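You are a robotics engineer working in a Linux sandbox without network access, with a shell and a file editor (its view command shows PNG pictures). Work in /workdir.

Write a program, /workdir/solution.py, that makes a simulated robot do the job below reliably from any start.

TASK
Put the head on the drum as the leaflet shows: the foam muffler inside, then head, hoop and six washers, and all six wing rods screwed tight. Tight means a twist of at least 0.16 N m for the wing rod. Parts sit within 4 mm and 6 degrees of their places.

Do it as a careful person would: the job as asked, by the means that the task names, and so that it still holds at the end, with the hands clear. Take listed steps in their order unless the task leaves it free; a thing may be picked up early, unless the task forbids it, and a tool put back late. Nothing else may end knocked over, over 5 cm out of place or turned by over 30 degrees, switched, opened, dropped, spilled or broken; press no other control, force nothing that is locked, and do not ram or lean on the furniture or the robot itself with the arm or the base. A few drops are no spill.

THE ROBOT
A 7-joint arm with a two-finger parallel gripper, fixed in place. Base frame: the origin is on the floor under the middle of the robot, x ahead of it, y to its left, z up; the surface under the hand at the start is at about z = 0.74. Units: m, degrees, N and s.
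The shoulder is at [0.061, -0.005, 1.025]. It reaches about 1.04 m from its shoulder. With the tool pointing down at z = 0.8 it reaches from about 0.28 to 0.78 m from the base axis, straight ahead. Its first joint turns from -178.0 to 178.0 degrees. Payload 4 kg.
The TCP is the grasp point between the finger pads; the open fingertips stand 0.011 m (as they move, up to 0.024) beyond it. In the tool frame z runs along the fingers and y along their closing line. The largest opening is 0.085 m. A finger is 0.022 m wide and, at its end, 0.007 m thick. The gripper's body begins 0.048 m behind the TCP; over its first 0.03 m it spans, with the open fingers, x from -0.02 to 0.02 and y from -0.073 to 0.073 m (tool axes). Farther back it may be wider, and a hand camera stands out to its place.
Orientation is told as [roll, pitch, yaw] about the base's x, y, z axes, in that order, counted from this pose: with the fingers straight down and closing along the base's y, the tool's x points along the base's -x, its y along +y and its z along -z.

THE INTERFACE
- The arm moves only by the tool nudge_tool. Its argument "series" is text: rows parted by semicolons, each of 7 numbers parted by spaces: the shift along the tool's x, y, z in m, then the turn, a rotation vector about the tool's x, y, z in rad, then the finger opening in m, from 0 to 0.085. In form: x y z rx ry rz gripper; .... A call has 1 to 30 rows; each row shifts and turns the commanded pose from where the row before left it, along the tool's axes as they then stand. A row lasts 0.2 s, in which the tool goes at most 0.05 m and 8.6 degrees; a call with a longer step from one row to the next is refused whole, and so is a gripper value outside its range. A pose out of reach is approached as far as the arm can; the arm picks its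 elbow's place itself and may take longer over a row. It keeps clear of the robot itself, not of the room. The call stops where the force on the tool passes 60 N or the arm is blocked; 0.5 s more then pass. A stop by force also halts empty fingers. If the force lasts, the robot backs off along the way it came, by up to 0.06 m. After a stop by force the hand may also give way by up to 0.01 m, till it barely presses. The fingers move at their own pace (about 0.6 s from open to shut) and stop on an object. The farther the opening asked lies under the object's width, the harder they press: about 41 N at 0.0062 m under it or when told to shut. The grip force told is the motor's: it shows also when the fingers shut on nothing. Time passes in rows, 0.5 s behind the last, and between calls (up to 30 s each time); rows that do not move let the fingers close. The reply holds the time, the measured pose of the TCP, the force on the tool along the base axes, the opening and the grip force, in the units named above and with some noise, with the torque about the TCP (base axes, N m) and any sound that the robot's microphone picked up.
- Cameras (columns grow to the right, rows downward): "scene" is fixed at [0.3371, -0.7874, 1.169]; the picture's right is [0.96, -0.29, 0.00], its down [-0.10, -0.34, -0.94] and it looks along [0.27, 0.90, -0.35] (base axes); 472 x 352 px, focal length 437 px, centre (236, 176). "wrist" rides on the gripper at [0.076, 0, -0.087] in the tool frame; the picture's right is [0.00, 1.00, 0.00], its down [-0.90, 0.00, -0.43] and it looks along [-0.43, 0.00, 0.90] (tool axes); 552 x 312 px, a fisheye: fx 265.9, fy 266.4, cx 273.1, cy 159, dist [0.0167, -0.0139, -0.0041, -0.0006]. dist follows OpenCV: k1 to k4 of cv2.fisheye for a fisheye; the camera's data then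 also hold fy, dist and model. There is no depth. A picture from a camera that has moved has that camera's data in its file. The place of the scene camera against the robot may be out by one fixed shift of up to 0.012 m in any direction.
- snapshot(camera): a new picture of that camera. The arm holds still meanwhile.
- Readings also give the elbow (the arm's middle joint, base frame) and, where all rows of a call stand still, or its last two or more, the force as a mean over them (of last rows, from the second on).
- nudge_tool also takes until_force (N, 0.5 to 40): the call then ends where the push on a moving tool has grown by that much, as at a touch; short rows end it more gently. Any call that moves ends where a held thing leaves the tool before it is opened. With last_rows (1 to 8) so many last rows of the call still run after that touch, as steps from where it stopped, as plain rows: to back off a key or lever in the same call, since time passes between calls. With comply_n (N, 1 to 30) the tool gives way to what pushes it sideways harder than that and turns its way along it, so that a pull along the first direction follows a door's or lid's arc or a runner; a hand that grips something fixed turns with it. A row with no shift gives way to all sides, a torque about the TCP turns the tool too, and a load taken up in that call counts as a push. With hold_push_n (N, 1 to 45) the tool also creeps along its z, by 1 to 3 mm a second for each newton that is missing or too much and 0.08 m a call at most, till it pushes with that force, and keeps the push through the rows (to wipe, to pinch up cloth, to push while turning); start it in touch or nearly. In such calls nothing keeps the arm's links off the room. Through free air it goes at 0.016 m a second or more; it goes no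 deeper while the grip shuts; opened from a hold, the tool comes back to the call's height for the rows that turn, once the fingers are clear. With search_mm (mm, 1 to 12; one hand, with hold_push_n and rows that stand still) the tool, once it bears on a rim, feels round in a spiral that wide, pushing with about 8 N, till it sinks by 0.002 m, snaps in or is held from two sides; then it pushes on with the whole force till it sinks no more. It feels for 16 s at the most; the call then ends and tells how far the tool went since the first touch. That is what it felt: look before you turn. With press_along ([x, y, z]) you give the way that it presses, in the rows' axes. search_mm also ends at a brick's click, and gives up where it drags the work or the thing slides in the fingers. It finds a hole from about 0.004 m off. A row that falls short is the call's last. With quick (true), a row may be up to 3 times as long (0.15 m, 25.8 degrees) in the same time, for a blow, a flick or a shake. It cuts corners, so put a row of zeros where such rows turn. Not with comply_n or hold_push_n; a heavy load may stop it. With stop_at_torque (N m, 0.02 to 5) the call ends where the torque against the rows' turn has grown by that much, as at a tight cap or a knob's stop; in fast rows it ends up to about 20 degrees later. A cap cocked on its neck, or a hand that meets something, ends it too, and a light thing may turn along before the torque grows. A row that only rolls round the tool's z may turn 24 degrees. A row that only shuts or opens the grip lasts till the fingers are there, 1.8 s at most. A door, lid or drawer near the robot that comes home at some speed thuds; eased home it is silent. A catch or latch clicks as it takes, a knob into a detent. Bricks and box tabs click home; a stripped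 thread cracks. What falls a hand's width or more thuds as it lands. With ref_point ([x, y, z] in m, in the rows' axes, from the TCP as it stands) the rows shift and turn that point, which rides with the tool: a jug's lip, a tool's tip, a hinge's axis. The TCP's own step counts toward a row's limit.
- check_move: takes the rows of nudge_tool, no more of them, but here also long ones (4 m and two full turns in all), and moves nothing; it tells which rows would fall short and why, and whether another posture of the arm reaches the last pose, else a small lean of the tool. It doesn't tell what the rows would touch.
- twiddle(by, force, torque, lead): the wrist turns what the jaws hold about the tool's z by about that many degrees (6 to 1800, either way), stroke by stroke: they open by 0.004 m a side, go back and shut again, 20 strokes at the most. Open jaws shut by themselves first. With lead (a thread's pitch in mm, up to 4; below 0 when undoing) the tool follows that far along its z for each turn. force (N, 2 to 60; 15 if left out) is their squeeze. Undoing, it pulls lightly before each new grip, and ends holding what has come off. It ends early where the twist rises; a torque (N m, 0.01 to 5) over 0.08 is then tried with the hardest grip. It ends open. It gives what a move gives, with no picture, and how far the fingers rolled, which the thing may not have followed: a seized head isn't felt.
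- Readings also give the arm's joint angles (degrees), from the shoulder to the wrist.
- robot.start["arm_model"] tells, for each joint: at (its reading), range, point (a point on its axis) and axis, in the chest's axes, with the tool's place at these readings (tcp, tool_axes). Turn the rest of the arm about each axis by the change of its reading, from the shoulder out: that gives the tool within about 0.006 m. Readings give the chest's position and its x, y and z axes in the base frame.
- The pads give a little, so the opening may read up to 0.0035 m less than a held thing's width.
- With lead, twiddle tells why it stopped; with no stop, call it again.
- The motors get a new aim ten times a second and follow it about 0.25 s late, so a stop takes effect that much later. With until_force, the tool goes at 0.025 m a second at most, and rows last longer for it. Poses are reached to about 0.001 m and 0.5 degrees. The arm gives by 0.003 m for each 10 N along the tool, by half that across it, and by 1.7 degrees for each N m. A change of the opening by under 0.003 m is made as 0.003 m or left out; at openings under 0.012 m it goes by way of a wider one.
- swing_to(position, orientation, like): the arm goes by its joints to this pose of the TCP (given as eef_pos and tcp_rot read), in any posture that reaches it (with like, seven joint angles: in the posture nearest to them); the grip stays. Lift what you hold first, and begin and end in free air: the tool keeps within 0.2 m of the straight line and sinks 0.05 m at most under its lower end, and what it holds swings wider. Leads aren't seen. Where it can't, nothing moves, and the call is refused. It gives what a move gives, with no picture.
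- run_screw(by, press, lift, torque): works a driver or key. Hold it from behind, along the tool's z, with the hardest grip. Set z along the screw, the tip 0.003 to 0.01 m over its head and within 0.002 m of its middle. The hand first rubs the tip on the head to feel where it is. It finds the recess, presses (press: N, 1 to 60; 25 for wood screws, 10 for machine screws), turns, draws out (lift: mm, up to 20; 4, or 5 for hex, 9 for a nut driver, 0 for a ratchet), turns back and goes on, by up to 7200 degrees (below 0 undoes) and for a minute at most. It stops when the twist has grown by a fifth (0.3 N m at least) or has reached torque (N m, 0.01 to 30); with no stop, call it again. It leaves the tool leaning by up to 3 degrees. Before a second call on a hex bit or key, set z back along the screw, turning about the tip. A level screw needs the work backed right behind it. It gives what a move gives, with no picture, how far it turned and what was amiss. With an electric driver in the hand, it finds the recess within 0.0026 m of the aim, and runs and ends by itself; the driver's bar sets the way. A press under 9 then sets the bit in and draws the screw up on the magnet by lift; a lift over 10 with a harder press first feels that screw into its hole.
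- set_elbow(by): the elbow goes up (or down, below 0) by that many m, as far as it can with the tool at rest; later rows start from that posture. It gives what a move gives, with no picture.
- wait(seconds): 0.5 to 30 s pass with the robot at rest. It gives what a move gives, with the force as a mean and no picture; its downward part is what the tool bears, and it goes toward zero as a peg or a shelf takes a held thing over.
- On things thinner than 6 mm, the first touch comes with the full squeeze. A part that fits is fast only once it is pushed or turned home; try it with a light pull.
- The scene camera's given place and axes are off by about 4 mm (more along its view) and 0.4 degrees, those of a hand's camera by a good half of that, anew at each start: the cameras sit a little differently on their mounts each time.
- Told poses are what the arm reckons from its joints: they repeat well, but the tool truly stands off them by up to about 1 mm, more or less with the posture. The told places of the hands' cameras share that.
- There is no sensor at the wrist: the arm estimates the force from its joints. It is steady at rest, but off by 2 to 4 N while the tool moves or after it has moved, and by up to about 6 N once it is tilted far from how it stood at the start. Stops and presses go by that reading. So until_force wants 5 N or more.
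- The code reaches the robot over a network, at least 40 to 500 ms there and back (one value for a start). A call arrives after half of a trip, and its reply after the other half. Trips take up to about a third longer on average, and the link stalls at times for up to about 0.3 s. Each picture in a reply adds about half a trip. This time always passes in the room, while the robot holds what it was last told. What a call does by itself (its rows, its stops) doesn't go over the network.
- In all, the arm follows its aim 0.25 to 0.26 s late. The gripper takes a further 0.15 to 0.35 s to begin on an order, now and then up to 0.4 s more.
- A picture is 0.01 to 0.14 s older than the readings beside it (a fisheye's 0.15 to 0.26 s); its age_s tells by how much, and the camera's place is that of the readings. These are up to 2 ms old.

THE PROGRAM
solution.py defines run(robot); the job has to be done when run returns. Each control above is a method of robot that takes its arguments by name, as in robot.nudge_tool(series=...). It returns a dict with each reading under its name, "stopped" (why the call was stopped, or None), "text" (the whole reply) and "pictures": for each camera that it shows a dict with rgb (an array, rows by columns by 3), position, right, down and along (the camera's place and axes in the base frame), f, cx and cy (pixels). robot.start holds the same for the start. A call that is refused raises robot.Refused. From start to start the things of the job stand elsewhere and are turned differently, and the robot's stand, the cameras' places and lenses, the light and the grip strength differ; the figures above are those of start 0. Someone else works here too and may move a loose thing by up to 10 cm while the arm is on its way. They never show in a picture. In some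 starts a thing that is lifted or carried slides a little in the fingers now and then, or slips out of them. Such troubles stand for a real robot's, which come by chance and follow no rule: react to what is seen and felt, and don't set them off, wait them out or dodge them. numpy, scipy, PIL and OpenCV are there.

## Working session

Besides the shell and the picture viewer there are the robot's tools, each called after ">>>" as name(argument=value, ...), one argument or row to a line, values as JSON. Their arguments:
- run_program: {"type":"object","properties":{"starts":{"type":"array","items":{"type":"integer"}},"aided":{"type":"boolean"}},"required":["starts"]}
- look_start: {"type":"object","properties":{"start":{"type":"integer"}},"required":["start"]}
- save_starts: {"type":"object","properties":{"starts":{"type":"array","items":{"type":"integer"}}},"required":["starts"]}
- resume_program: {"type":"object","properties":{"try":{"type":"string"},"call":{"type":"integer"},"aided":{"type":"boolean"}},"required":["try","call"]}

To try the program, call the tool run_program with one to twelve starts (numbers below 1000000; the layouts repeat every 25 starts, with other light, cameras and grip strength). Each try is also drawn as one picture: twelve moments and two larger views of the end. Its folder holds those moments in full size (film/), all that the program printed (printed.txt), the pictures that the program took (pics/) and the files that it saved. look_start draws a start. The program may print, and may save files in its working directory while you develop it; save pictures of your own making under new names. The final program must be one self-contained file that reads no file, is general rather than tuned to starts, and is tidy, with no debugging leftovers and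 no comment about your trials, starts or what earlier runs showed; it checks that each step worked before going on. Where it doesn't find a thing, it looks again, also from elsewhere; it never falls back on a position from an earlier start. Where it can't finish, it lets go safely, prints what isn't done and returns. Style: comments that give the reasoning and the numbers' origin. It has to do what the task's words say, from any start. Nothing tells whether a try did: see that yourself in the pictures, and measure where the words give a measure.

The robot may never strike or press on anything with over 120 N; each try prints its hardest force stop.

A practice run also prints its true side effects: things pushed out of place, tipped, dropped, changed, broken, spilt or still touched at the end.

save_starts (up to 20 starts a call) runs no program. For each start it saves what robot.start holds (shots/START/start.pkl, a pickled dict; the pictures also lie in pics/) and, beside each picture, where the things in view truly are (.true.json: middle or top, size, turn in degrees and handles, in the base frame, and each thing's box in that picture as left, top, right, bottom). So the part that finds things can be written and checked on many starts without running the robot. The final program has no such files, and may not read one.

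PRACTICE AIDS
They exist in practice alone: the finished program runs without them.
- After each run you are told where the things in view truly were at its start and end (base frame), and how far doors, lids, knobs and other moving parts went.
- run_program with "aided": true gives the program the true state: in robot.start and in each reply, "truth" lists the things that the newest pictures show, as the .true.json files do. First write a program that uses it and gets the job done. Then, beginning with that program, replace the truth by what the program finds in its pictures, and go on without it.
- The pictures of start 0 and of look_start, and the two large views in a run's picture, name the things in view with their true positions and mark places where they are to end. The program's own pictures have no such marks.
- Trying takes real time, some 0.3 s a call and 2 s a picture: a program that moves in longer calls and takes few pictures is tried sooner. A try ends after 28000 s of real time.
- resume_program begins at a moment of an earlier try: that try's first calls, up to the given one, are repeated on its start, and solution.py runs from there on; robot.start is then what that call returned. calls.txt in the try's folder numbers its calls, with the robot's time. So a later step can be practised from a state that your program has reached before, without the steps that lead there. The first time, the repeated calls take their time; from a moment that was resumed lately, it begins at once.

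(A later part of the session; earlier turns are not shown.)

```bash
cd /workdir && cat src/m_parts.py src/n_fasten.py
```

```text
# ---------------------------------------------------------------------------- muffler, head and hoop

class BigParts:
    """Each step looks at its part, ends if that is in place, and else moves it and looks again."""

    def __init__(self, hand, racking):
        self.hand, self.racking, self.bench, self.arm = hand, racking, hand.bench, hand.arm

    def off_centre(self, p):
        return at(p - self.bench.shell[0], 0)

    def muffler_in(self, guess):
        bench = self.bench
        for _ in range(8):
            with self.hand.mending():
                bench.locate_muffler(guess)
                p, R = bench.muffler
                # The ring leaves it 2.5 mm all round; standing on the ring, it would lean by 6 degrees.
                if np.linalg.norm(self.off_centre(p)) < 0.0035 and angle(R[:, 2], UP) < 4 \
                        and p[2] < SHELL_FLOOR + 0.034:
                    return
                guess = self.move_muffler(p, R)
                continue
            guess = at(self.hand.mishap_place, 0.785)
        raise Failed("the muffler is not in its ring")

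    def move_muffler(self, p, R):
        """Stands the muffler in its ring or, if no hold allows that, lays it on the table; tells where."""
        bench, arm = self.bench, self.arm
        bench.muffler = None
        solids = bench.solids()
        if angle(R[:, 2], UP) < 5:
            R = np.eye(3)
        holds = ranked(muffler_holds(p, R), solids, arm, 0.002)
        seat = at(bench.shell[0], SHELL_FLOOR + 0.0275)       # 3 mm too low, so that it surely touches
        standing = [(0, seat, frame(end * UP, heading(yaw))) for end in (1, -1) for yaw in range(0, 360, 15)]
        level = turn_onto(R[:, 2], at(R[:, 2], 0) + 1e-6) @ R
        lying = [(cost, at(place, TABLE + 0.026), turn(UP, bearing(place) + yaw - bearing(level[:, 2])) @ level)
                 for cost, place in bench.free_places(0.07) for yaw in (60, 120, 240, 300)]
        for poses in (standing, lying):
            for hold in holds[:30]:
                k = best_placing(hold, poses, solids, arm, 0.004)
                if k is not None:
                    LOG('PLAN muffler', 'stand' if poses is standing else 'lay', 'lean %.0f' % angle(hold.R[:, 2], -UP), hold.width)
                    self.hand.take(hold)
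                    TRUE_HELD(bench, hold, 'muffler')
                    self.hand.lay_down(poses[k][1:])
                    return poses[k][1]
        raise Failed("the muffler can't be got at")

    def head_on(self):
        bench, guess = self.bench, self.bench.head[0]
        for _ in range(8):
            with self.hand.mending():
                p, R = bench.head = bench.locate(HEAD, guess)
                off = np.linalg.norm(self.off_centre(p))
                if off < 0.003 and p[2] < FILM_TOP + 0.003 and angle(R[:, 2], UP) < 2:
                    return
                if off < 0.05:
                    self.shove_head(p)
                elif not self.move_head(p, R):
                    self.racking.run(force=True)      # rods may lie where the hand has to go
                    continue
                guess = at(bench.shell[0], FILM_TOP)
                continue
            guess = at(self.hand.mishap_place, FILM_ON_PEDESTAL)
        raise Failed("the head is not on the shell")

    def move_head(self, p, R):
        """Hooks the far side of the head's ring over the shell's rim, with the finger under its near side
        between two lugs, and draws that finger out. False if the head can't be got at."""
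        bench, arm, hand = self.bench, self.arm, self.hand
        head, bench.head = bench.head, None
        solids = bench.solids()
        for hold in ranked(head_holds(p, R), solids, arm, 0.001)[:10]:
            poses = []
            for azimuth in bearing(bench.shell[1][:, 0]) + np.arange(30, 360, 60):
                ahead = heading(azimuth)
                level = frame(UP, np.cross(UP, ahead))
                poses.append((0, at(bench.shell[0], FILM_TOP + 0.013) + 0.003 * ahead,
                              turn(np.cross(UP, ahead), 7) @ level))
            k = best_placing(hold, poses, solids, arm, -0.006)
            if k is not None:
                break
        else:
            bench.head = head
            return False
        LOG('PLAN head az %.0f dip %.0f to %.0f' % (bearing(hold.R[:, 2]) - bench.board.yaw, 90 - angle(hold.R[:, 2], -UP), 30 + 60 * k))
        hand.take(hold, lift=0.13)
        p, R = hold.tool_pose(*poses[k][1:])
        arm.move(arm.aim_p, turn_onto(hold.R[:, 2], at(hold.R[:, 2], 0)) @ hold.R, twist=4)
        bench.go(p + UP * 0.03, R)
        TRUE_HELD(bench, hold, 'head')
        back = -unit(at(R[:, 2], 0))
        arm.follow([(p, R), (p + 0.003 * back, R)], step=0.004)
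        ST(arm, 'head down')
        arm.set_grip(0.026)
        arm.shift(-R[:, 2] * 0.03, step=0.004)
        hand.let_go(0.026, unit(UP + 0.4 * back))
        return True

    def shove_head(self, p):
        """Pushes a head that lies on the rim toward the middle, with both fingertips, till it drops on."""
        bench, arm = self.bench, self.arm
        inward = -unit(self.off_centre(p))
        arm.grip = 0.04
        for lean in (0, 15, 30):
            for side in (0, 180):
                R = turn(np.cross(p, UP), lean) @ tool(bearing(inward) + side)
                tip = at(bench.shell[0], 0.8215 + 0.011 * np.sin(np.radians(lean))) - 0.115 * inward
                end = tip - R[:, 2] * tip_reach(arm.grip)
                start = end - inward * (np.linalg.norm(self.off_centre(p)) + 0.012)
                if arm.reaches(start + UP * 0.04, R):
                    bench.go(start + UP * 0.04, R)
                    arm.move(start, step=0.005, until_force=6)
                    arm.move(end, step=0.002, until_force=5)
                    ST(arm, 'shoved')
                    arm.follow([(arm.aim_p - 0.004 * inward, R), (arm.aim_p - 0.004 * inward + UP * 0.05, R)], step=0.01)
                    return
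        raise Failed("the head's edge is out of reach")

    def hoop_miss(self, p, R):
        """The shell's pose turned to match the hoop's ears, and how far the worst ear is off its lug."""
        centre, axes = self.bench.shell
        axes = turn(UP, bearing(R[:, 0]) + wrap(bearing(axes[:, 0]) - bearing(R[:, 0]), 60))
        return axes, np.linalg.norm((p + six() @ R.T - centre - six() @ axes.T)[:, :2], axis=1).max()

    def hoop_on(self):
        bench, guess = self.bench, self.bench.hoop[0]
        for attempt in range(8):
            with self.hand.mending():
                p, R = bench.hoop = bench.locate(HOOP, guess)
                axes, miss = self.hoop_miss(p, R)
                LOG('hoop miss %.1f' % (miss * 1000))
                seated = abs(p[2] - EAR_TOP) < 0.003 and angle(R[:, 2], UP) < 1.5 and miss < 0.012
                # The lugs' countersinks take up 3 mm; less is asked for at first.
                if seated and miss < (0.0016 if attempt < 4 else 0.0028):
                    shell = bearing(bench.shell[1][:, 0])
                    bench.hoop = p, turn(UP, shell + wrap(bearing(R[:, 0]) - shell, 60))
                    return
                if seated:
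                    self.slide_hoop(p, R, axes)
                else:
                    self.move_hoop(p, R)
                guess = at(bench.shell[0], EAR_TOP)
                continue
            guess = at(self.hand.mishap_place, EAR_ON_BOARD)
        raise Failed("the hoop is not on the head")

    def move_hoop(self, p, R):
        """Hooks the hoop's far side over the head's ring, draws it back and lowers the near side."""
        bench, arm, hand = self.bench, self.arm, self.hand
        bench.hoop = None
        solids = bench.solids()
        # On the drum, the head's film lets the inner finger in by only 14 mm.
        depth = 0.016 if p[2] < 0.8 else 0.012
        centre, axes = bench.shell
        poses = [(0, at(centre, EAR_TOP + 0.008), axes @ turn(UP, 60 * k)) for k in range(6)]
        for hold in ranked(hoop_holds(p, R, depth), solids, arm, -0.001):
            k = best_placing(hold, poses, solids, arm, -0.001)
            if k is not None:
                break
        else:
            raise Failed("the hoop can't be got at")
        hand.take(hold, lift=0.14)
        bench.go(*hold.tool_pose(poses[k][1] + UP * 0.06, poses[k][2]))
        # It droops in the fingers by 2 or 3 degrees; the ears near the camera show just how it hangs.
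        view = bench.picture()
        p, R = hold.thing_pose(arm.p, arm.R)
        wall = arm.p + arm.R[:, 2] * tip_reach(hold.width)
        ahead = unit(at(p - wall, 0))
        droop = turn(np.cross(UP, ahead), 2.5)
        p, R = wall + droop @ (p - wall), droop @ R
        hold.seat(arm.p, arm.R, p, R)
        TRUE_HELD(bench, hold, 'hoop', False)
        *seen, share = fit([view], HOOP, p, R, [0.001, 0.001, 0.003, 2, 2, 2], (8, 5, 3, 2, 2))
        if share > 0.5:
            hold.seat(arm.p, arm.R, *seen)
        LOG('   in hand share %.2f' % share)
        TRUE_HELD(bench, hold, 'hoop', False)
        p, R = hold.tool_pose(at(centre, EAR_TOP + 0.0055), turn(np.cross(UP, ahead), 3) @ poses[k][2])
        arm.move(p + 0.003 * ahead + UP * 0.014, R, step=0.015, twist=4)
        arm.refine()
        arm.follow([(p + 0.003 * ahead, R), (p - 0.0025 * ahead, R)], step=0.003)
        arm.shift(-UP * 0.015, step=0.002, until_force=5)
        ST(arm, 'hoop down')
        arm.move(at(p, arm.p[2] + 0.0005), step=0.002)
        hand.let_go(0.016)

    def slide_hoop(self, p, R, axes):
        """Slides and turns a seated hoop till its ears are over the lugs."""
        bench, arm, hand = self.bench, self.arm, self.hand
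        bench.hoop = None
        hold, = ranked(hoop_holds(p, R, 0.01), bench.solids(), arm, -0.001)[:1]
        bench.hoop = p, R
        hand.grip(hold)
        arm.move(*hold.tool_pose(at(bench.shell[0], p[2]), axes), step=0.001, twist=1)
        hand.let_go(0.016)

    def draw_drum(self):
        """Draws the drum toward the shoulder by a lug, till the tool can stand upright over every lug."""
        bench, arm = self.bench, self.arm
        for _ in range(4):
            with self.hand.mending():
                centre = bench.shell[0]
                inward = unit(at(arm.kin.points[1] - centre, 0))
                far = max(bench.lugs(), key=lambda lug: -lug @ inward)
                need = next(d for d in np.arange(0, 0.3, 0.005)
                            if arm.reaches(at(far + d * inward, 0.925), tool(bearing(far) + 180)))
                LOG('draw need', need)
                if need == 0:
                    return
                outward = unit(max(bench.lugs(), key=lambda lug: lug @ inward) - centre)
                R = tool(bearing(-outward), 10, 180)
                p = at(centre + 0.123 * outward, 0.792) - R[:, 2] * tip_reach(0.016)
                self.hand.grip(Hold(p, R, 0.016, 0.036, -R[:, 2], p, R, np.zeros((0, 4))))
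                self.hand.hold = None       # it is not to be lifted, whatever happens
                # The drum takes about 8 N to slide, and so lags 4 mm behind the tool.
                arm.shift(inward * (need + 0.008), step=0.01)
                ST(arm, 'drawn')
                arm.shift(-inward * 0.003)
                self.hand.let_go(0.03, -R[:, 2])
                bench.shell = centre + inward * need, bench.shell[1]
                bench.head = at(bench.shell[0], FILM_TOP), np.eye(3)
            bench.shell = bench.locate(SHELL, bench.shell[0])
            bench.head = at(bench.shell[0], FILM_TOP), np.eye(3)
        raise Failed("the far lugs are out of reach")

    def push_drum_to(self, home):
        """Pushes the drum from inside the hoop's far wall, so that it trails straight behind the fingers."""
        bench, arm = self.bench, self.arm
        centre = bench.shell[0]
        if np.linalg.norm(home - centre) < 0.01:
            return
        ahead = unit(at(home - centre, 0))
        arm.set_grip(0)
        for lean in (10, 15, 20, 25, 30):
            for side in (90, -90):
                R = tool(bearing(ahead), lean, side)
                # The shut fingertips are 14 mm thick, and go 3 mm over the film.
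                tip = UP * (FILM_TOP + 0.003 + 0.007 * np.sin(np.radians(lean))) - R[:, 2] * tip_reach(0)
                start, end = at(centre, 0) + 0.085 * ahead + tip, at(home, 0) + 0.099 * ahead + tip
                if arm.reaches(end + UP * 0.05, R) and arm.reaches(end, R):
                    bench.go(start + UP * 0.04, R)
                    arm.move(start, step=0.005, until_force=6)
                    arm.move(end, step=0.008)
                    ST(arm, 'pushed')
                    arm.follow([(end - 0.012 * ahead, R), (end - 0.012 * ahead + UP * 0.07, R)], step=0.012)
                    return


# ---------------------------------------------------------------------------- washers and rods

class Fastening:
    WASHER_ON_STRIP, WASHER_ON_EAR = Board.STRIP_TOP + 0.0045, EAR_TOP + 0.0045      # heights of its middle
    THREAD = 0.809      # where a rod's tip meets the thread; six turns of 1 mm later it is tight
    WIDE = 0.042        # the opening in which the fingers pass round a wing

    def __init__(self, hand, racking):
        self.hand, self.racking, self.bench, self.arm = hand, racking, hand.bench, hand.arm
        self.seats = list(range(6))         # of the strip, where a washer may still be

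    def inspect(self, k):
        """Looks at ear k; gives its place, and that of the washer on it, if any."""
        bench = self.bench
        centre, axes = bench.hoop
        axes = axes @ turn(UP, 60 * k)
        outward = bearing(axes[:, 0])
        for _ in range(3):
            view = bench.look_down(centre + 0.121 * axes[:, 0], (outward, outward + 180))
            red = [view.on_level(pixel, self.WASHER_ON_EAR) for pixel, area in red_spots(view) if area > 60]
            red = [p for p in red if np.linalg.norm(p - centre - 0.121 * axes[:, 0]) < 0.018]
            p, _, share = fit([view], EAR_RIM if red else EAR, centre, axes, [0.003, 0.003, 0, 0, 0, 0], (6, 4, 2, 2))
            ear = p + 0.121 * axes[:, 0]
            level = [w for w in level_washers(view, self.WASHER_ON_EAR) if np.linalg.norm(w - ear) < 0.012]
            EARLOG(bench, k, ear, share, red, level)
            if share > 0.5:
                return ear, (level + red + [None])[0], bool(level)
            centre, axes = bench.hoop = bench.locate(HOOP, centre)
            axes = turn(UP, outward + wrap(bearing(axes[:, 0]) - outward, 60))
            bench.hoop = centre, axes @ turn(UP, -60 * k)
        raise Failed("an ear of the hoop is not in sight")

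    def washer_hold(self, p, yaws):
        """The fingertips stop 2.5 mm over what the washer stands on."""
        tcp = p + UP * (tip_reach(0.016) - 0.002)
        holds = [(0, Hold(tcp, tool(yaw), 0.016, 0.03, UP, p, tool(yaw), np.array([[0, 0, 0, 0.011]]), 0.012))
                 for yaw in yaws]
        bench = self.bench
        return (ranked(holds, bench.solids(), self.arm, 0.0) + [None])[0]

    def next_washer(self):
        """A hold on the next washer of the strip."""
        bench = self.bench
        while self.seats:
            seat = at(bench.board.washer_seats[self.seats[0]], self.WASHER_ON_STRIP)
            yaws = bearing(seat) + 180 + np.arange(-90, 91, 30)
            view = bench.look_down(seat, yaws)
            for p in level_washers(view, seat[2]):
                if np.linalg.norm(p - seat) < 0.006:
                    WASHLOG(p)
                    return self.washer_hold(p, [bearing(-self.arm.aim_R[:, 0])]) or self.washer_hold(p, yaws)
            self.seats.pop(0)
        raise Failed("a washer is missing")

    def washer_on(self, k):
        """Sees to it that a washer sits in ear k, and notes just where."""
        bench, arm, hand = self.bench, self.arm, self.hand
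        for _ in range(6):
            with hand.mending():
                bench.washers.pop(k, None)
                ear, washer, level = self.inspect(k)
                if level and np.linalg.norm((washer - ear)[:2]) < 0.0015:
                    bench.washers[k] = washer
                    return
                outward = bearing(ear - bench.hoop[0])
                R = min((tool(outward), tool(outward + 180)), key=lambda R: turn_between(R, arm.aim_R))
                if washer is None:
                    hand.take(self.next_washer(), lift=0.05)
                    self.seats.pop(0)
                else:
                    hand.take(self.washer_hold(washer + UP * 0.002, [bearing(-R[:, 0])]), lift=0.05)
                p, R = hand.hold.tool_pose(at(ear, self.WASHER_ON_EAR), R)
                bench.go(p + UP * 0.02, R)
                arm.move(p + UP * 0.007, step=0.005)
                arm.refine()
                TRUE_HELD(bench, hand.hold, 'washer')
                arm.move(p - UP * 0.001, step=0.002, until_force=5)
                ST(arm, 'washer down %s' % ((arm.p - p) * 1000).round(1))
                hand.let_go(0.026)
        raise Failed("a washer doesn't sit in its ear")

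    def next_rod(self):
        """Looks at the racked rod nearest to the drum; if it is gone, all rods are sought and racked anew."""
        bench = self.bench
        for _ in range(4):
            racked = [rod for rod in bench.rods if rod.hole is not None]
            if racked:
                old = min(racked, key=lambda rod: rod.hole)
                wing = bearing(old.R[:, 0])
                view = bench.look_down(old.p, (wing, wing + 180))
                rod = racked_rod([view], [rod_evidence(view)], bench.board, old.hole)
                bench.rods.remove(old)
                if rod is not None:
                    SHOW(bench, 'next rod', [rod])
                    return rod
            self.racking.rack_all()
        raise Failed("a rod is missing")

    def insert(self, k):
        """Takes a rod from the rack and puts it through washer k into the lug."""
        bench, arm, hand = self.bench, self.arm, self.hand
        rod = self.next_rod()
        solids, seat = bench.solids(), bench.washers[k]
        place = at(seat, self.THREAD + Rod.TIP)
        poses = [(0, place, frame(-UP, heading(bearing(seat) + yaw))) for yaw in range(0, 360, 15)]
        for hold in islice(rod_holds(rod, (FLATS, ENDS), bench.fixed(), bench.loose(), arm, True), 12):
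            i = best_placing(hold, poses, solids, arm, 0.002)
            if i is not None:
                break
        else:
            raise Failed("a rod in the rack can't be got at")
        PLAN(rod, hold, k, poses[i][1:])
        try:
            hand.take(hold, lift=0.055)
        except Mishap:
            bench.rods.append(rod)
            raise
        p, R = hold.tool_pose(*poses[i][1:])
        bench.go(p + UP * 0.036, R)
        view = bench.picture()
        held = Rod(*hold.thing_pose(arm.p, arm.R))
        *seen, share = fit([view], Rod.STEM_SHAPE, held.p, held.R, [0.0007] * 3 + [3] * 3, (8, 5, 3, 2, 2))
        LOG('   hover share %.2f tip moved %s' % (share, ((Rod(*seen).tip - held.tip) * 1000).round(1)))
        TRUE_ROD(bench, hold)
        arm.refine()
        arm.move(p - UP * 0.004, step=0.003, until_force=6)
        ST(arm, 'rod down %s' % ((arm.p - p) * 1000).round(1))
        if arm.p[2] > p[2] + 0.008:
            arm.move(p + UP * 0.04, step=0.005)
            raise Mishap("a rod didn't go into its lug")
        arm.set_grip(self.WIDE)
        hand.hold, arm.load = None, np.zeros((0, 4))
        bench.screwed[k] = Rod(place, poses[i][2], k)

    def twist(self):
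        """The torque about the upright, as a mean at rest."""
        self.arm.rest(1.0)
        return self.arm.reply["ft_torque"][2]

    def screw(self, k):
        """Turns rod k by half turns, taking its wing by the flats, till it is tight. True if it is."""
        bench, arm = self.bench, self.arm
        rod = bench.screwed[k]
        middle = bearing(rod.p) + 180       # of the strokes; there the last joint is in the middle of its range
        yaw = middle + wrap(bearing(rod.R[:, 0]) - middle, 180)
        p = rod.p + UP * (tip_reach(0.007) - 0.006)
        arm.grip = self.WIDE
        if np.linalg.norm(arm.p - p) > 0.004 or angle(arm.R[:, 2], -UP) > 2:
            arm.shift(UP * 0.035, step=0.012)
            del bench.screwed[k]
            bench.go(p + UP * 0.035, tool(middle))
            bench.screwed[k] = rod
            arm.move(p, step=0.008, until_force=9)
            arm.report_trouble()
        tight = False
        for stroke in range(20):
            arm.roll(wrap(bearing(-arm.aim_R[:, 0]) - middle) - (yaw - middle))
            arm.refine(at_most=2)
            arm.move(p, tool(yaw))
            arm.set_grip(0)
            if abs(arm.opening - 0.007) > 0.003:
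                ST(arm, 'no wing')
                break
            arm.roll(yaw - middle + 90, 0.0005, stop_at_torque=0.45)
            turned = yaw - middle - wrap(bearing(-arm.aim_R[:, 0]) - middle)
            p = p - UP * 0.001 * turned / 360
            ST(arm, 'stroke %d turned %.0f off %s' % (stroke, turned, ((arm.p - p) * 1000).round(1))) if arm.stopped or stroke % 4 == 0 else 0
            loaded = self.twist() if arm.stopped else None
            wing = yaw - turned
            bench.screwed[k] = Rod(at(rod.p, p[2] + 0.006 - tip_reach(0.007)), frame(-UP, heading(wing + 90)), k)
            arm.set_grip(self.WIDE)
            # The reading has an offset, which shows once the fingers are open. Twice what is asked is sure.
            tight = loaded is not None and abs(loaded - self.twist()) > 0.32
            LOG('      twist', loaded, arm.reply["ft_torque"][2]) if loaded is not None else 0
            if tight:
                break
            yaw = middle + 90 if turned > yaw - middle + 85 else wing
        arm.shift(UP * 0.035, step=0.012)
        return tight

    def rod_in(self, k):
        for _ in range(5):
            with self.hand.mending():
                if k not in self.bench.screwed:
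                    self.washer_on(k)
                    self.insert(k)
                if self.screw(k):
                    return
        raise Failed("a rod is not tight")
```

```bash
cd /workdir && cat exp/hooks.py exp/j1.py exp/dev.py tools/mk.sh tools/sub.py tools/p.sh tools/lib.py; ls runs | tail -20; ls
```

```text
import pickle,time as _t
np.set_printoptions(precision=4, suppress=True, linewidth=200)
def LOG(*x):
    with open('log.txt','a') as f: print(*x,file=f)
def ST(a,tag=''):
    LOG('  ',tag,'| p',a.p,'err',((a.p-a.aim_p)*1000).round(1),'F',a.force,'op',a.opening,a.reply['grasp_force'],'q',a.q.round().astype(int),'t',a.reply['clock'], ('STOP '+a.stopped[:70]) if a.stopped else '', a.reply.get('sound',''))
NS=[0]; TRUTH=[]
def KEEP(b,rep):
    a=b.arm; NS[0]+=1
    pickle.dump(dict(pic=rep['pictures']['wrist'],p=a.p,R=a.R,q=a.q,truth=rep.get('truth'),opening=a.opening,mount=b.mount,gain=b.gain,
        board=b.board and (*b.board.origin[:2],b.board.yaw),shell=b.shell,head=b.head,hoop=b.hoop,muffler=b.muffler,t=a.reply['clock']),open('shot_%03d.pkl'%NS[0],'wb'))
    TRUTH.append(rep.get('truth') or [])
def TRUE(name,near=None,n=1):
    ts=[t for T in TRUTH[:-n-1:-1] for t in T if name in t['name']]
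    if not ts: return None
    return ts[0] if near is None else min(ts,key=lambda t:round(float(np.linalg.norm(np.array(t['centre'])-near)),3))
def SHOW(b,tag,rods=None):
    LOG(tag,'shot',NS[0],'t',b.arm.reply['clock'],'cpu %.0f'%_t.process_time())
    for rod in (b.rods if rods is None else rods)+REJ:
        c=rod.p+rod.axis*.0255; t=TRUE('rod',c,3 if rods is not None else 25)
        if any(rod is r for r in REJ) and rod.share<.3: continue
        LOG('     ','REJ' if any(rod is r for r in REJ) else 'rod',(b.board.local(c)*1000).round().astype(int),'hole',rod.hole,'tilt %.0f m %.0f s %.2f'%(angle(-rod.axis,UP),rod.merit,rod.share),
            t and 'err %s tilt %d yaw %.0f'%(((c-t['centre'])*1000).round(1),t['tilt'],wrap(bearing(rod.R[:,0])-t['yaw'],180)))
    REJ.clear()
REJ=[]
def REJECT(rod,ok):
    if not ok: REJ.append(rod)
def PLAN(rod,hold,k,pose):
    p,R=hold.tool_pose(*pose)
    LOG('PLAN w',hold.width,'lean %.0f theta %.0f cam %.1f'%(angle(hold.R[:,2],-UP),angle(hold.R[:,2],rod.axis),hold.R[:,0]@rod.axis),'way',hold.way.round(1),'inner',hold.inner_p,'hole',k,'heading %.0f'%(bearing(R[:,2])),'crowded'*int(hold.crowded),'cpu %.0f'%_t.process_time())
def TRUE_ROD(b,hold):
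    rod=Rod(*hold.thing_pose(b.arm.p,b.arm.R)); c=rod.p+rod.axis*.0255; t=TRUE('rod',c)
    if t: LOG('      in hand shot',NS[0],'true-model',((t['centre']-c)*1000).round(1),'tilt %d/%.0f'%(t['tilt'],angle(-rod.axis,UP)))
MID=dict(head=-.0065,hoop=.001,muffler=0,washer=-.0015,shell=-.021)
def CMP(name,p,R,n=1,period=60):
    c=p+MID[name]*(R[:,2] if name!='washer' else UP); t=TRUE(name,c,n)
    return t and 'true-model %s tilt %s/%.1f yaw %.1f'%(((t['centre']-c)*1000).round(1),t.get('tilt'),angle(R[:,2],UP),wrap(t.get('yaw',0)+90-bearing(R[:,0]),period))
def TRUE_HELD(b,hold,name,snap=True):
    if 'truth' not in b.robot.start: return
    if snap: b.picture()
    LOG('      in hand shot',NS[0],name,CMP(name,*hold.thing_pose(b.arm.p,b.arm.R)))
def ROUND(b,shape,pose,views):
    name={SHELL:'shell',HOOP:'hoop',HEAD:'head'}[shape]
    p,R,share=fit(views,shape,*pose,FREE,(4,3,2,2))
    LOG('  located',name,'shot',NS[0],b.board.local(pose[0]),CMP(name,*pose,2),'| free %.2f'%share,((p-pose[0])*1000).round(1),'tilt %.1f'%angle(R[:,2],UP))
def MUFF(b,pose): LOG('  muffler shot',NS[0],b.board.local(pose[0]),'off centre',((pose[0]-b.shell[0])*1000).round(1),CMP('muffler',*pose,3))
def EARLOG(b,k,ear,share,red,level):
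    t=TRUE('hoop'); e=None
    if t: e=min(np.array(t['centre'])+six()@turn(UP,t['yaw']+90).T,key=lambda e:np.linalg.norm(e-ear))
    w=TRUE('washer',ear)
    LOG('  ear',k,'shot',NS[0],'share %.2f'%share,'true-model',t and ((e-ear)*1000).round(1)[:2],'red',len(red),'washer-ear',[((w-ear)*1000).round(1)[:2] for w in level],w and np.linalg.norm(w['centre']-ear)<.03 and ('true',((w['centre']-ear)*1000).round(1),w['tilt']))
def WASHLOG(p): LOG('  washer shot',NS[0],CMP('washer',p,np.eye(3)))
def ROWS(a,route,end):
    q=a.kin.solve(*route[0][-1],end,1)
    if q is not None and np.abs(q-a.q).max()>30: LOG('   rows gave',a.q.round(),'plan',q.round())
M_=[0,0]
def MARK(a): M_[:]=a.reply['clock'],a.q
def SWUNG(a,end): LOG("   SWING %s -> %s %.0fs rows would give %s" % (M_[1].round(), a.q.round(), a.reply['clock'] - M_[0], end if end is None else end.round()))
def run(robot):
    import traceback
    b=Bench(robot); hand=Hand(b); racking=Racking(hand); big=BigParts(hand,racking); fast=Fastening(hand,racking)
    def step(n): LOG('=====',n,'t',b.arm.reply['clock'],'cpu %.0f'%_t.process_time())
    try:
        b.find_the_board(); b.calibrate(); views=b.survey()
        pose=find_muffler(views,b.board,(-0.36,-0.4),(0.0,0.4))
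        b.shell=b.locate(SHELL,b.shell[0]); home=b.shell[0]
        step('muffler'); big.muffler_in(pose and pose[0])
        step('head'); big.head_on()
        step('rack'); LOG('racked',racking.rack_all())
        step('draw'); b.shell=b.locate(SHELL,b.shell[0]); big.draw_drum()
        step('hoop'); big.hoop_on()
        step('washers')
        for k in range(6): fast.washer_on(k)
        for k in (3,0,2,5,1,4): step('rod %d'%k); fast.rod_in(k)
        step('check')
        for k in (3,0,2,5,1,4): fast.rod_in(k)
        step('home'); big.push_drum_to(home); b.over(at(home,.83))
        step('DONE')
    except Exception: LOG(traceback.format_exc()); step('FAILED')

import pickle
np.set_printoptions(precision=4, suppress=True, linewidth=160)
def LOG(*x):
    with open('log.txt','a') as f: print(*x,file=f)
def fix(robot,s=0):
    if 'arm_model' not in robot.start:
        robot.start['arm_model']=pickle.load(open('/workdir/shots/%d/start.pkl'%s,'rb'))['arm_model']
def st(a,tag=''):
    LOG(tag,'p',a.p,'err',((a.p-a.aim_p)*1000).round(1),'rot %.2f'%turn_between(a.R,a.aim_R),'F',a.force,'T',a.reply.get('ft_torque'),'op',a.opening,a.reply['grasp_force'],'q',a.q.round(),'t',a.reply['clock'], ('STOP '+a.stopped[:90]) if a.stopped else '', a.reply.get('sound',''))
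NS=[0]
def snap(a,name='w',cam='wrist',show=()):
    rep=a.robot.snapshot(camera=cam); pic=rep['pictures'][cam]; NS[0]+=1
    pickle.dump(dict(pic=pic,p=a.p,R=a.R,q=a.q,truth=rep.get('truth'),opening=a.opening),open('shot_%03d_%s.pkl'%(NS[0],name),'wb'))
    cv2.imwrite('shot_%03d_%s.png'%(NS[0],name),pic['rgb'][:,:,::-1])
    for t in rep.get('truth',[]):
        if any(n in t['name'] for n in show): LOG('   T',t['name'],t['centre'],t.get('yaw'),t.get('tilt'),t.get('foot_top_z'))
    return rep
def variant(tag):
    import os
    for k in range(100):
        try:
            os.close(os.open('/workdir/runs/var_%s_%d'%(tag,k),os.O_CREAT|os.O_EXCL)); return k
        except FileExistsError: pass
def head_pose(c,z,az,phi,roll,t=0.004,w=0.018):
    R=tool(az,90-phi,roll); A=at(c,z)-0.107*heading(az)
    n=np.sin(np.radians(phi))*heading(az)+np.cos(np.radians(phi))*UP
    return A+n*w/2+R[:,2]*(t-tip_reach(w)),R
D0=np.array([0.743,0.065,0]); E0=np.array([0.73,0.36,0]); H0=np.array([0.733,-0.23,0])
def solids0(D=D0):
    I=np.eye(3)
    return [Box([.708,.065,.747],I,[.165,.435,.007]),Box([.566,.3525,.773],I,[.015,.1375,.019]),Box([.566,.3525,.807],I,[.016,.1375,.015]),Box([.566,-.2275,.766],I,[.015,.1275,.013]),
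            post(D,.754,.89,.135),post(E0,.754,.80,.107),post(H0,.754,.784,.133),Box([1.0,.065,.87],I,[.07,.2,.13])]
def tr(a,name,near=None,cam='wrist',show=True):
    rep=snap(a,cam=cam); ts=[t for t in rep['truth'] if name in t['name']]
    if not ts:
        rep=snap(a,cam='scene'); ts=[t for t in rep['truth'] if name in t['name']]
    t=ts[0] if near is None else min(ts,key=lambda t:np.linalg.norm(np.array(t['centre'])-near))
    LOG('   T',t['name'],t['centre'],t.get('yaw'),t.get('tilt'),t.get('foot_top_z'))
    return t
def quick_head(a):
    S=solids0(); D=D0
    M=np.array([0.507,-0.07,0.783]); R=tool(200,0,0)
    a.travel(M+UP*0.07,R,S); a.move(M); a.set_grip(0.045); st(a,'muffler')
    a.shift(UP*0.115); a.move(at(D,a.aim_p[2])); a.move(at(D,0.766+0.043+0.01)); a.shift(-UP*0.012,step=0.004,until_force=5)
    a.set_grip(0.075); a.shift(UP*0.1)
    a.grip=0.036; az=58; t=0.010
    p,R=head_pose(E0,0.787,az,22,90,t,0.018)
    a.travel(p-R[:,2]*(0.012+t),R,S); a.move(p,step=0.01)
    a.set_grip(0)
    a.shift(UP*0.13,step=0.015); a.move(a.aim_p,tool(az,90,90),twist=4)
    rel=np.array([0,-0.002,0.1195]); R=tool(30,83,90)
    p=at(D,0.8235)+heading(30)*0.003+UP*0.013-R@rel
    a.move(at(p,a.aim_p[2]),R,step=0.03,twist=5)
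    a.follow([(p+UP*0.012,R)],step=0.02); a.follow([(p,R),(p-heading(30)*0.003,R)],step=0.004)
    a.set_grip(0.026); a.shift(-R[:,2]*0.03,step=0.004); a.shift(-R[:,2]*0.02+UP*0.05)
    L=at(D,0)-0.123*heading(0); R=tool(0,10,180); a.grip=0.036
    p=at(L,0.792)-R[:,2]*tip_reach(0.016)
    a.travel(p-R[:,2]*0.04,R,S); a.move(p,step=0.01); a.set_grip(0)
    a.shift(np.array([-0.12,0,0]),step=0.01); st(a,'pull'); a.shift(np.array([0.003,0,0]))
    a.set_grip(0.03); a.shift(-R[:,2]*0.05)
    return np.array(tr(a,'head')['centre'])
def short(t): return ' | '.join(l for l in t.split('\n') if not l.startswith(('chest','elbow','joint angles','wrist_force','eef_pos')))
#!/bin/bash
cd /workdir; cat src/*.py exp/hooks.py exp/$1.py > solution.py; python3 -m py_compile solution.py
def sub(f,a,b):
    f='/workdir/'+f; s=open(f).read(); assert s.count(a)==1,(f,a,s.count(a)); open(f,'w').write(s.replace(a,b))
def cut(f,a,b,new):
    """replace from the start of a up to (not including) b"""
    f='/workdir/'+f; s=open(f).read(); assert s.count(a)==1,(f,a,s.count(a)); i=s.index(a); j=s.index(b,i) if b else len(s); open(f,'w').write(s[:i]+new+s[j:])
#!/bin/bash
sed -E 's/ T \[[^]]*\]//; s/ +/ /g' /workdir/runs/$1/log.txt | cut -c1-${2:-220}
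import pickle,glob,sys,json
for f in sorted(glob.glob('/workdir/src/*.py'))+['/workdir/exp/hooks.py']: exec(compile(open(f).read(),f,'exec'))
LOG=print
np.set_printoptions(precision=4,suppress=True,linewidth=170)
def shots(run,pat='*'):
    return [pickle.load(open(f,'rb')) for f in sorted(glob.glob(f'/workdir/runs/{run}/shot_{pat}.pkl'))]
def circle(c,r,n=90):
    t=np.linspace(0,2*np.pi,n); return np.array(c)+r*np.stack([np.cos(t),np.sin(t),0*t],1)
def overlay(v,curves,sc=4,crop=None):
    im=cv2.resize(np.clip(v.rgb,0,255).astype(np.uint8),None,fx=sc,fy=sc,interpolation=cv2.INTER_CUBIC)[:,:,::-1].copy()
    cols=[(0,255,0),(255,0,255),(255,255,0),(0,0,255),(255,0,0),(0,255,255)]
    for i,c in enumerate(curves):
        u=(v.project(c)+0.5)*sc-0.5
        for x,y in u:
            if abs(x)<1e4 and abs(y)<1e4: cv2.circle(im,(int(x*16),int(y*16)),16,cols[i%6],-1,cv2.LINE_AA,4)
    if crop is not None:
        x,y,w,h=crop; x=int(np.clip(x-w/2,0,v.width-w)); y=int(np.clip(y-h/2,0,v.height-h))
        im=im[y*sc:(y+h)*sc,x*sc:(x+w)*sc]
    return im
def layout(s):
    th={}
    for cam in ['scene','wrist']:
        for t in json.load(open(f'/workdir/shots/{s%25}/pics/000_{cam}.true.json'))['things']:
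            th[(t['name'],tuple(t['centre']))]=t
    th=list(th.values()); yaw={5:45,6:-45}.get(s%25,0)
    sh=[t for t in th if any(n in t['name'] for n in ('shell','hoop','head'))][0]
    off=[0.035,0] if 'shell' in sh['name'] else [0.025,-0.295] if 'hoop' in sh['name'] else [0.022,0.295]
    return at(sh['centre'],0)-turn(UP,yaw)@[*off,0],yaw,th

def mkview(s,mount=np.zeros(6),gain=None,screens=()):
    if 'pictures' in s:
        pic=s['pictures']['wrist']; hand=(np.array(s['eef_pos']),Rotation.from_euler("xyz", s["tcp_rot"], degrees=True).as_matrix() @ DOWN,s['opening'])
    else: pic=s['pic']; hand=(s['p'],s['R'],s['opening'])
    return View(pic,mount,colour_gain(pic['rgb']) if gain is None else gain,hand,screens)
def mont(ims,cols,out='/workdir/view/a.png'):
    H=max(i.shape[0] for i in ims);W=max(i.shape[1] for i in ims)
    ims=[cv2.copyMakeBorder(i if i.ndim==3 else cv2.cvtColor(i,cv2.COLOR_GRAY2BGR),0,H-i.shape[0],0,W-i.shape[1],0) for i in ims]
    while len(ims)%cols: ims.append(np.zeros_like(ims[0]))
    cv2.imwrite(out,np.vstack([np.hstack(ims[i:i+cols]) for i in range(0,len(ims),cols)]))
def u8(x,lo=0,hi=1): return np.clip((x-lo)/(hi-lo)*255,0,255).astype(np.uint8)
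def bgr(v): return np.clip(v.rgb,0,255).astype(np.uint8)[:,:,::-1].copy()
class FakeRobot:
    class Refused(Exception): pass
    def __init__(s,start): s.start=pickle.load(open(f'/workdir/shots/{start%25}/start.pkl','rb'))
def bench_at(run,n):
    s=shots(run,'%03d'%n)[0]; b=Bench(FakeRobot(int(run.split('start')[1])))
    b.mount,b.gain=s['mount'],s['gain']; b.board=Board(*s['board'])
    b.shell,b.head,b.hoop,b.muffler=s['shell'],s['head'],s['hoop'],s['muffler']
    if b.head is not None and len(b.head)==3: b.head=(b.head,np.eye(3))
    if b.muffler is not None and len(b.muffler)==3: b.muffler=None
    a=b.arm; a.p,a.R,a.q=s['p'],s['R'],s['q']; a.rebase()
    return b,s
023_start114
023_start115
023_start121
023_start124
var_e10_0
var_e10_1
var_e10_2
var_e10_3
var_e12_0
var_e12_1
var_e12_2
var_e12_3
var_e7_0
var_e7_1
var_e7_2
var_e7_3
var_e8_0
var_e8_1
var_e8_2
var_e8_3
__pycache__
exp
pics
runs
shots
solution.py
src
start0
tools
view
```

```bash
cd /workdir; ls runs | grep -v var_ | sed 's/_start.*//' | uniq -c | tr '\n' ' '; ls runs/023_start105 | head -8; nproc; free -g | head -2; df -h /workdir | tail -1
```

```text
      1 002       1 004       1 005       1 006       1 007       1 008       2 009       1 010       4 011       4 012       1 013       4 014       1 015       4 016       1 017       1 018       1 019      12 020       6 021       2 022       8 023 calls.txt
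film
film.png
log.txt
pics
printed.txt
shot_001.pkl
shot_002.pkl
2
               total        used        free      shared  buff/cache   available
Mem:               3           0           3           0           0           3
/dev/vda        252G  4.0G   78G   5% /
```

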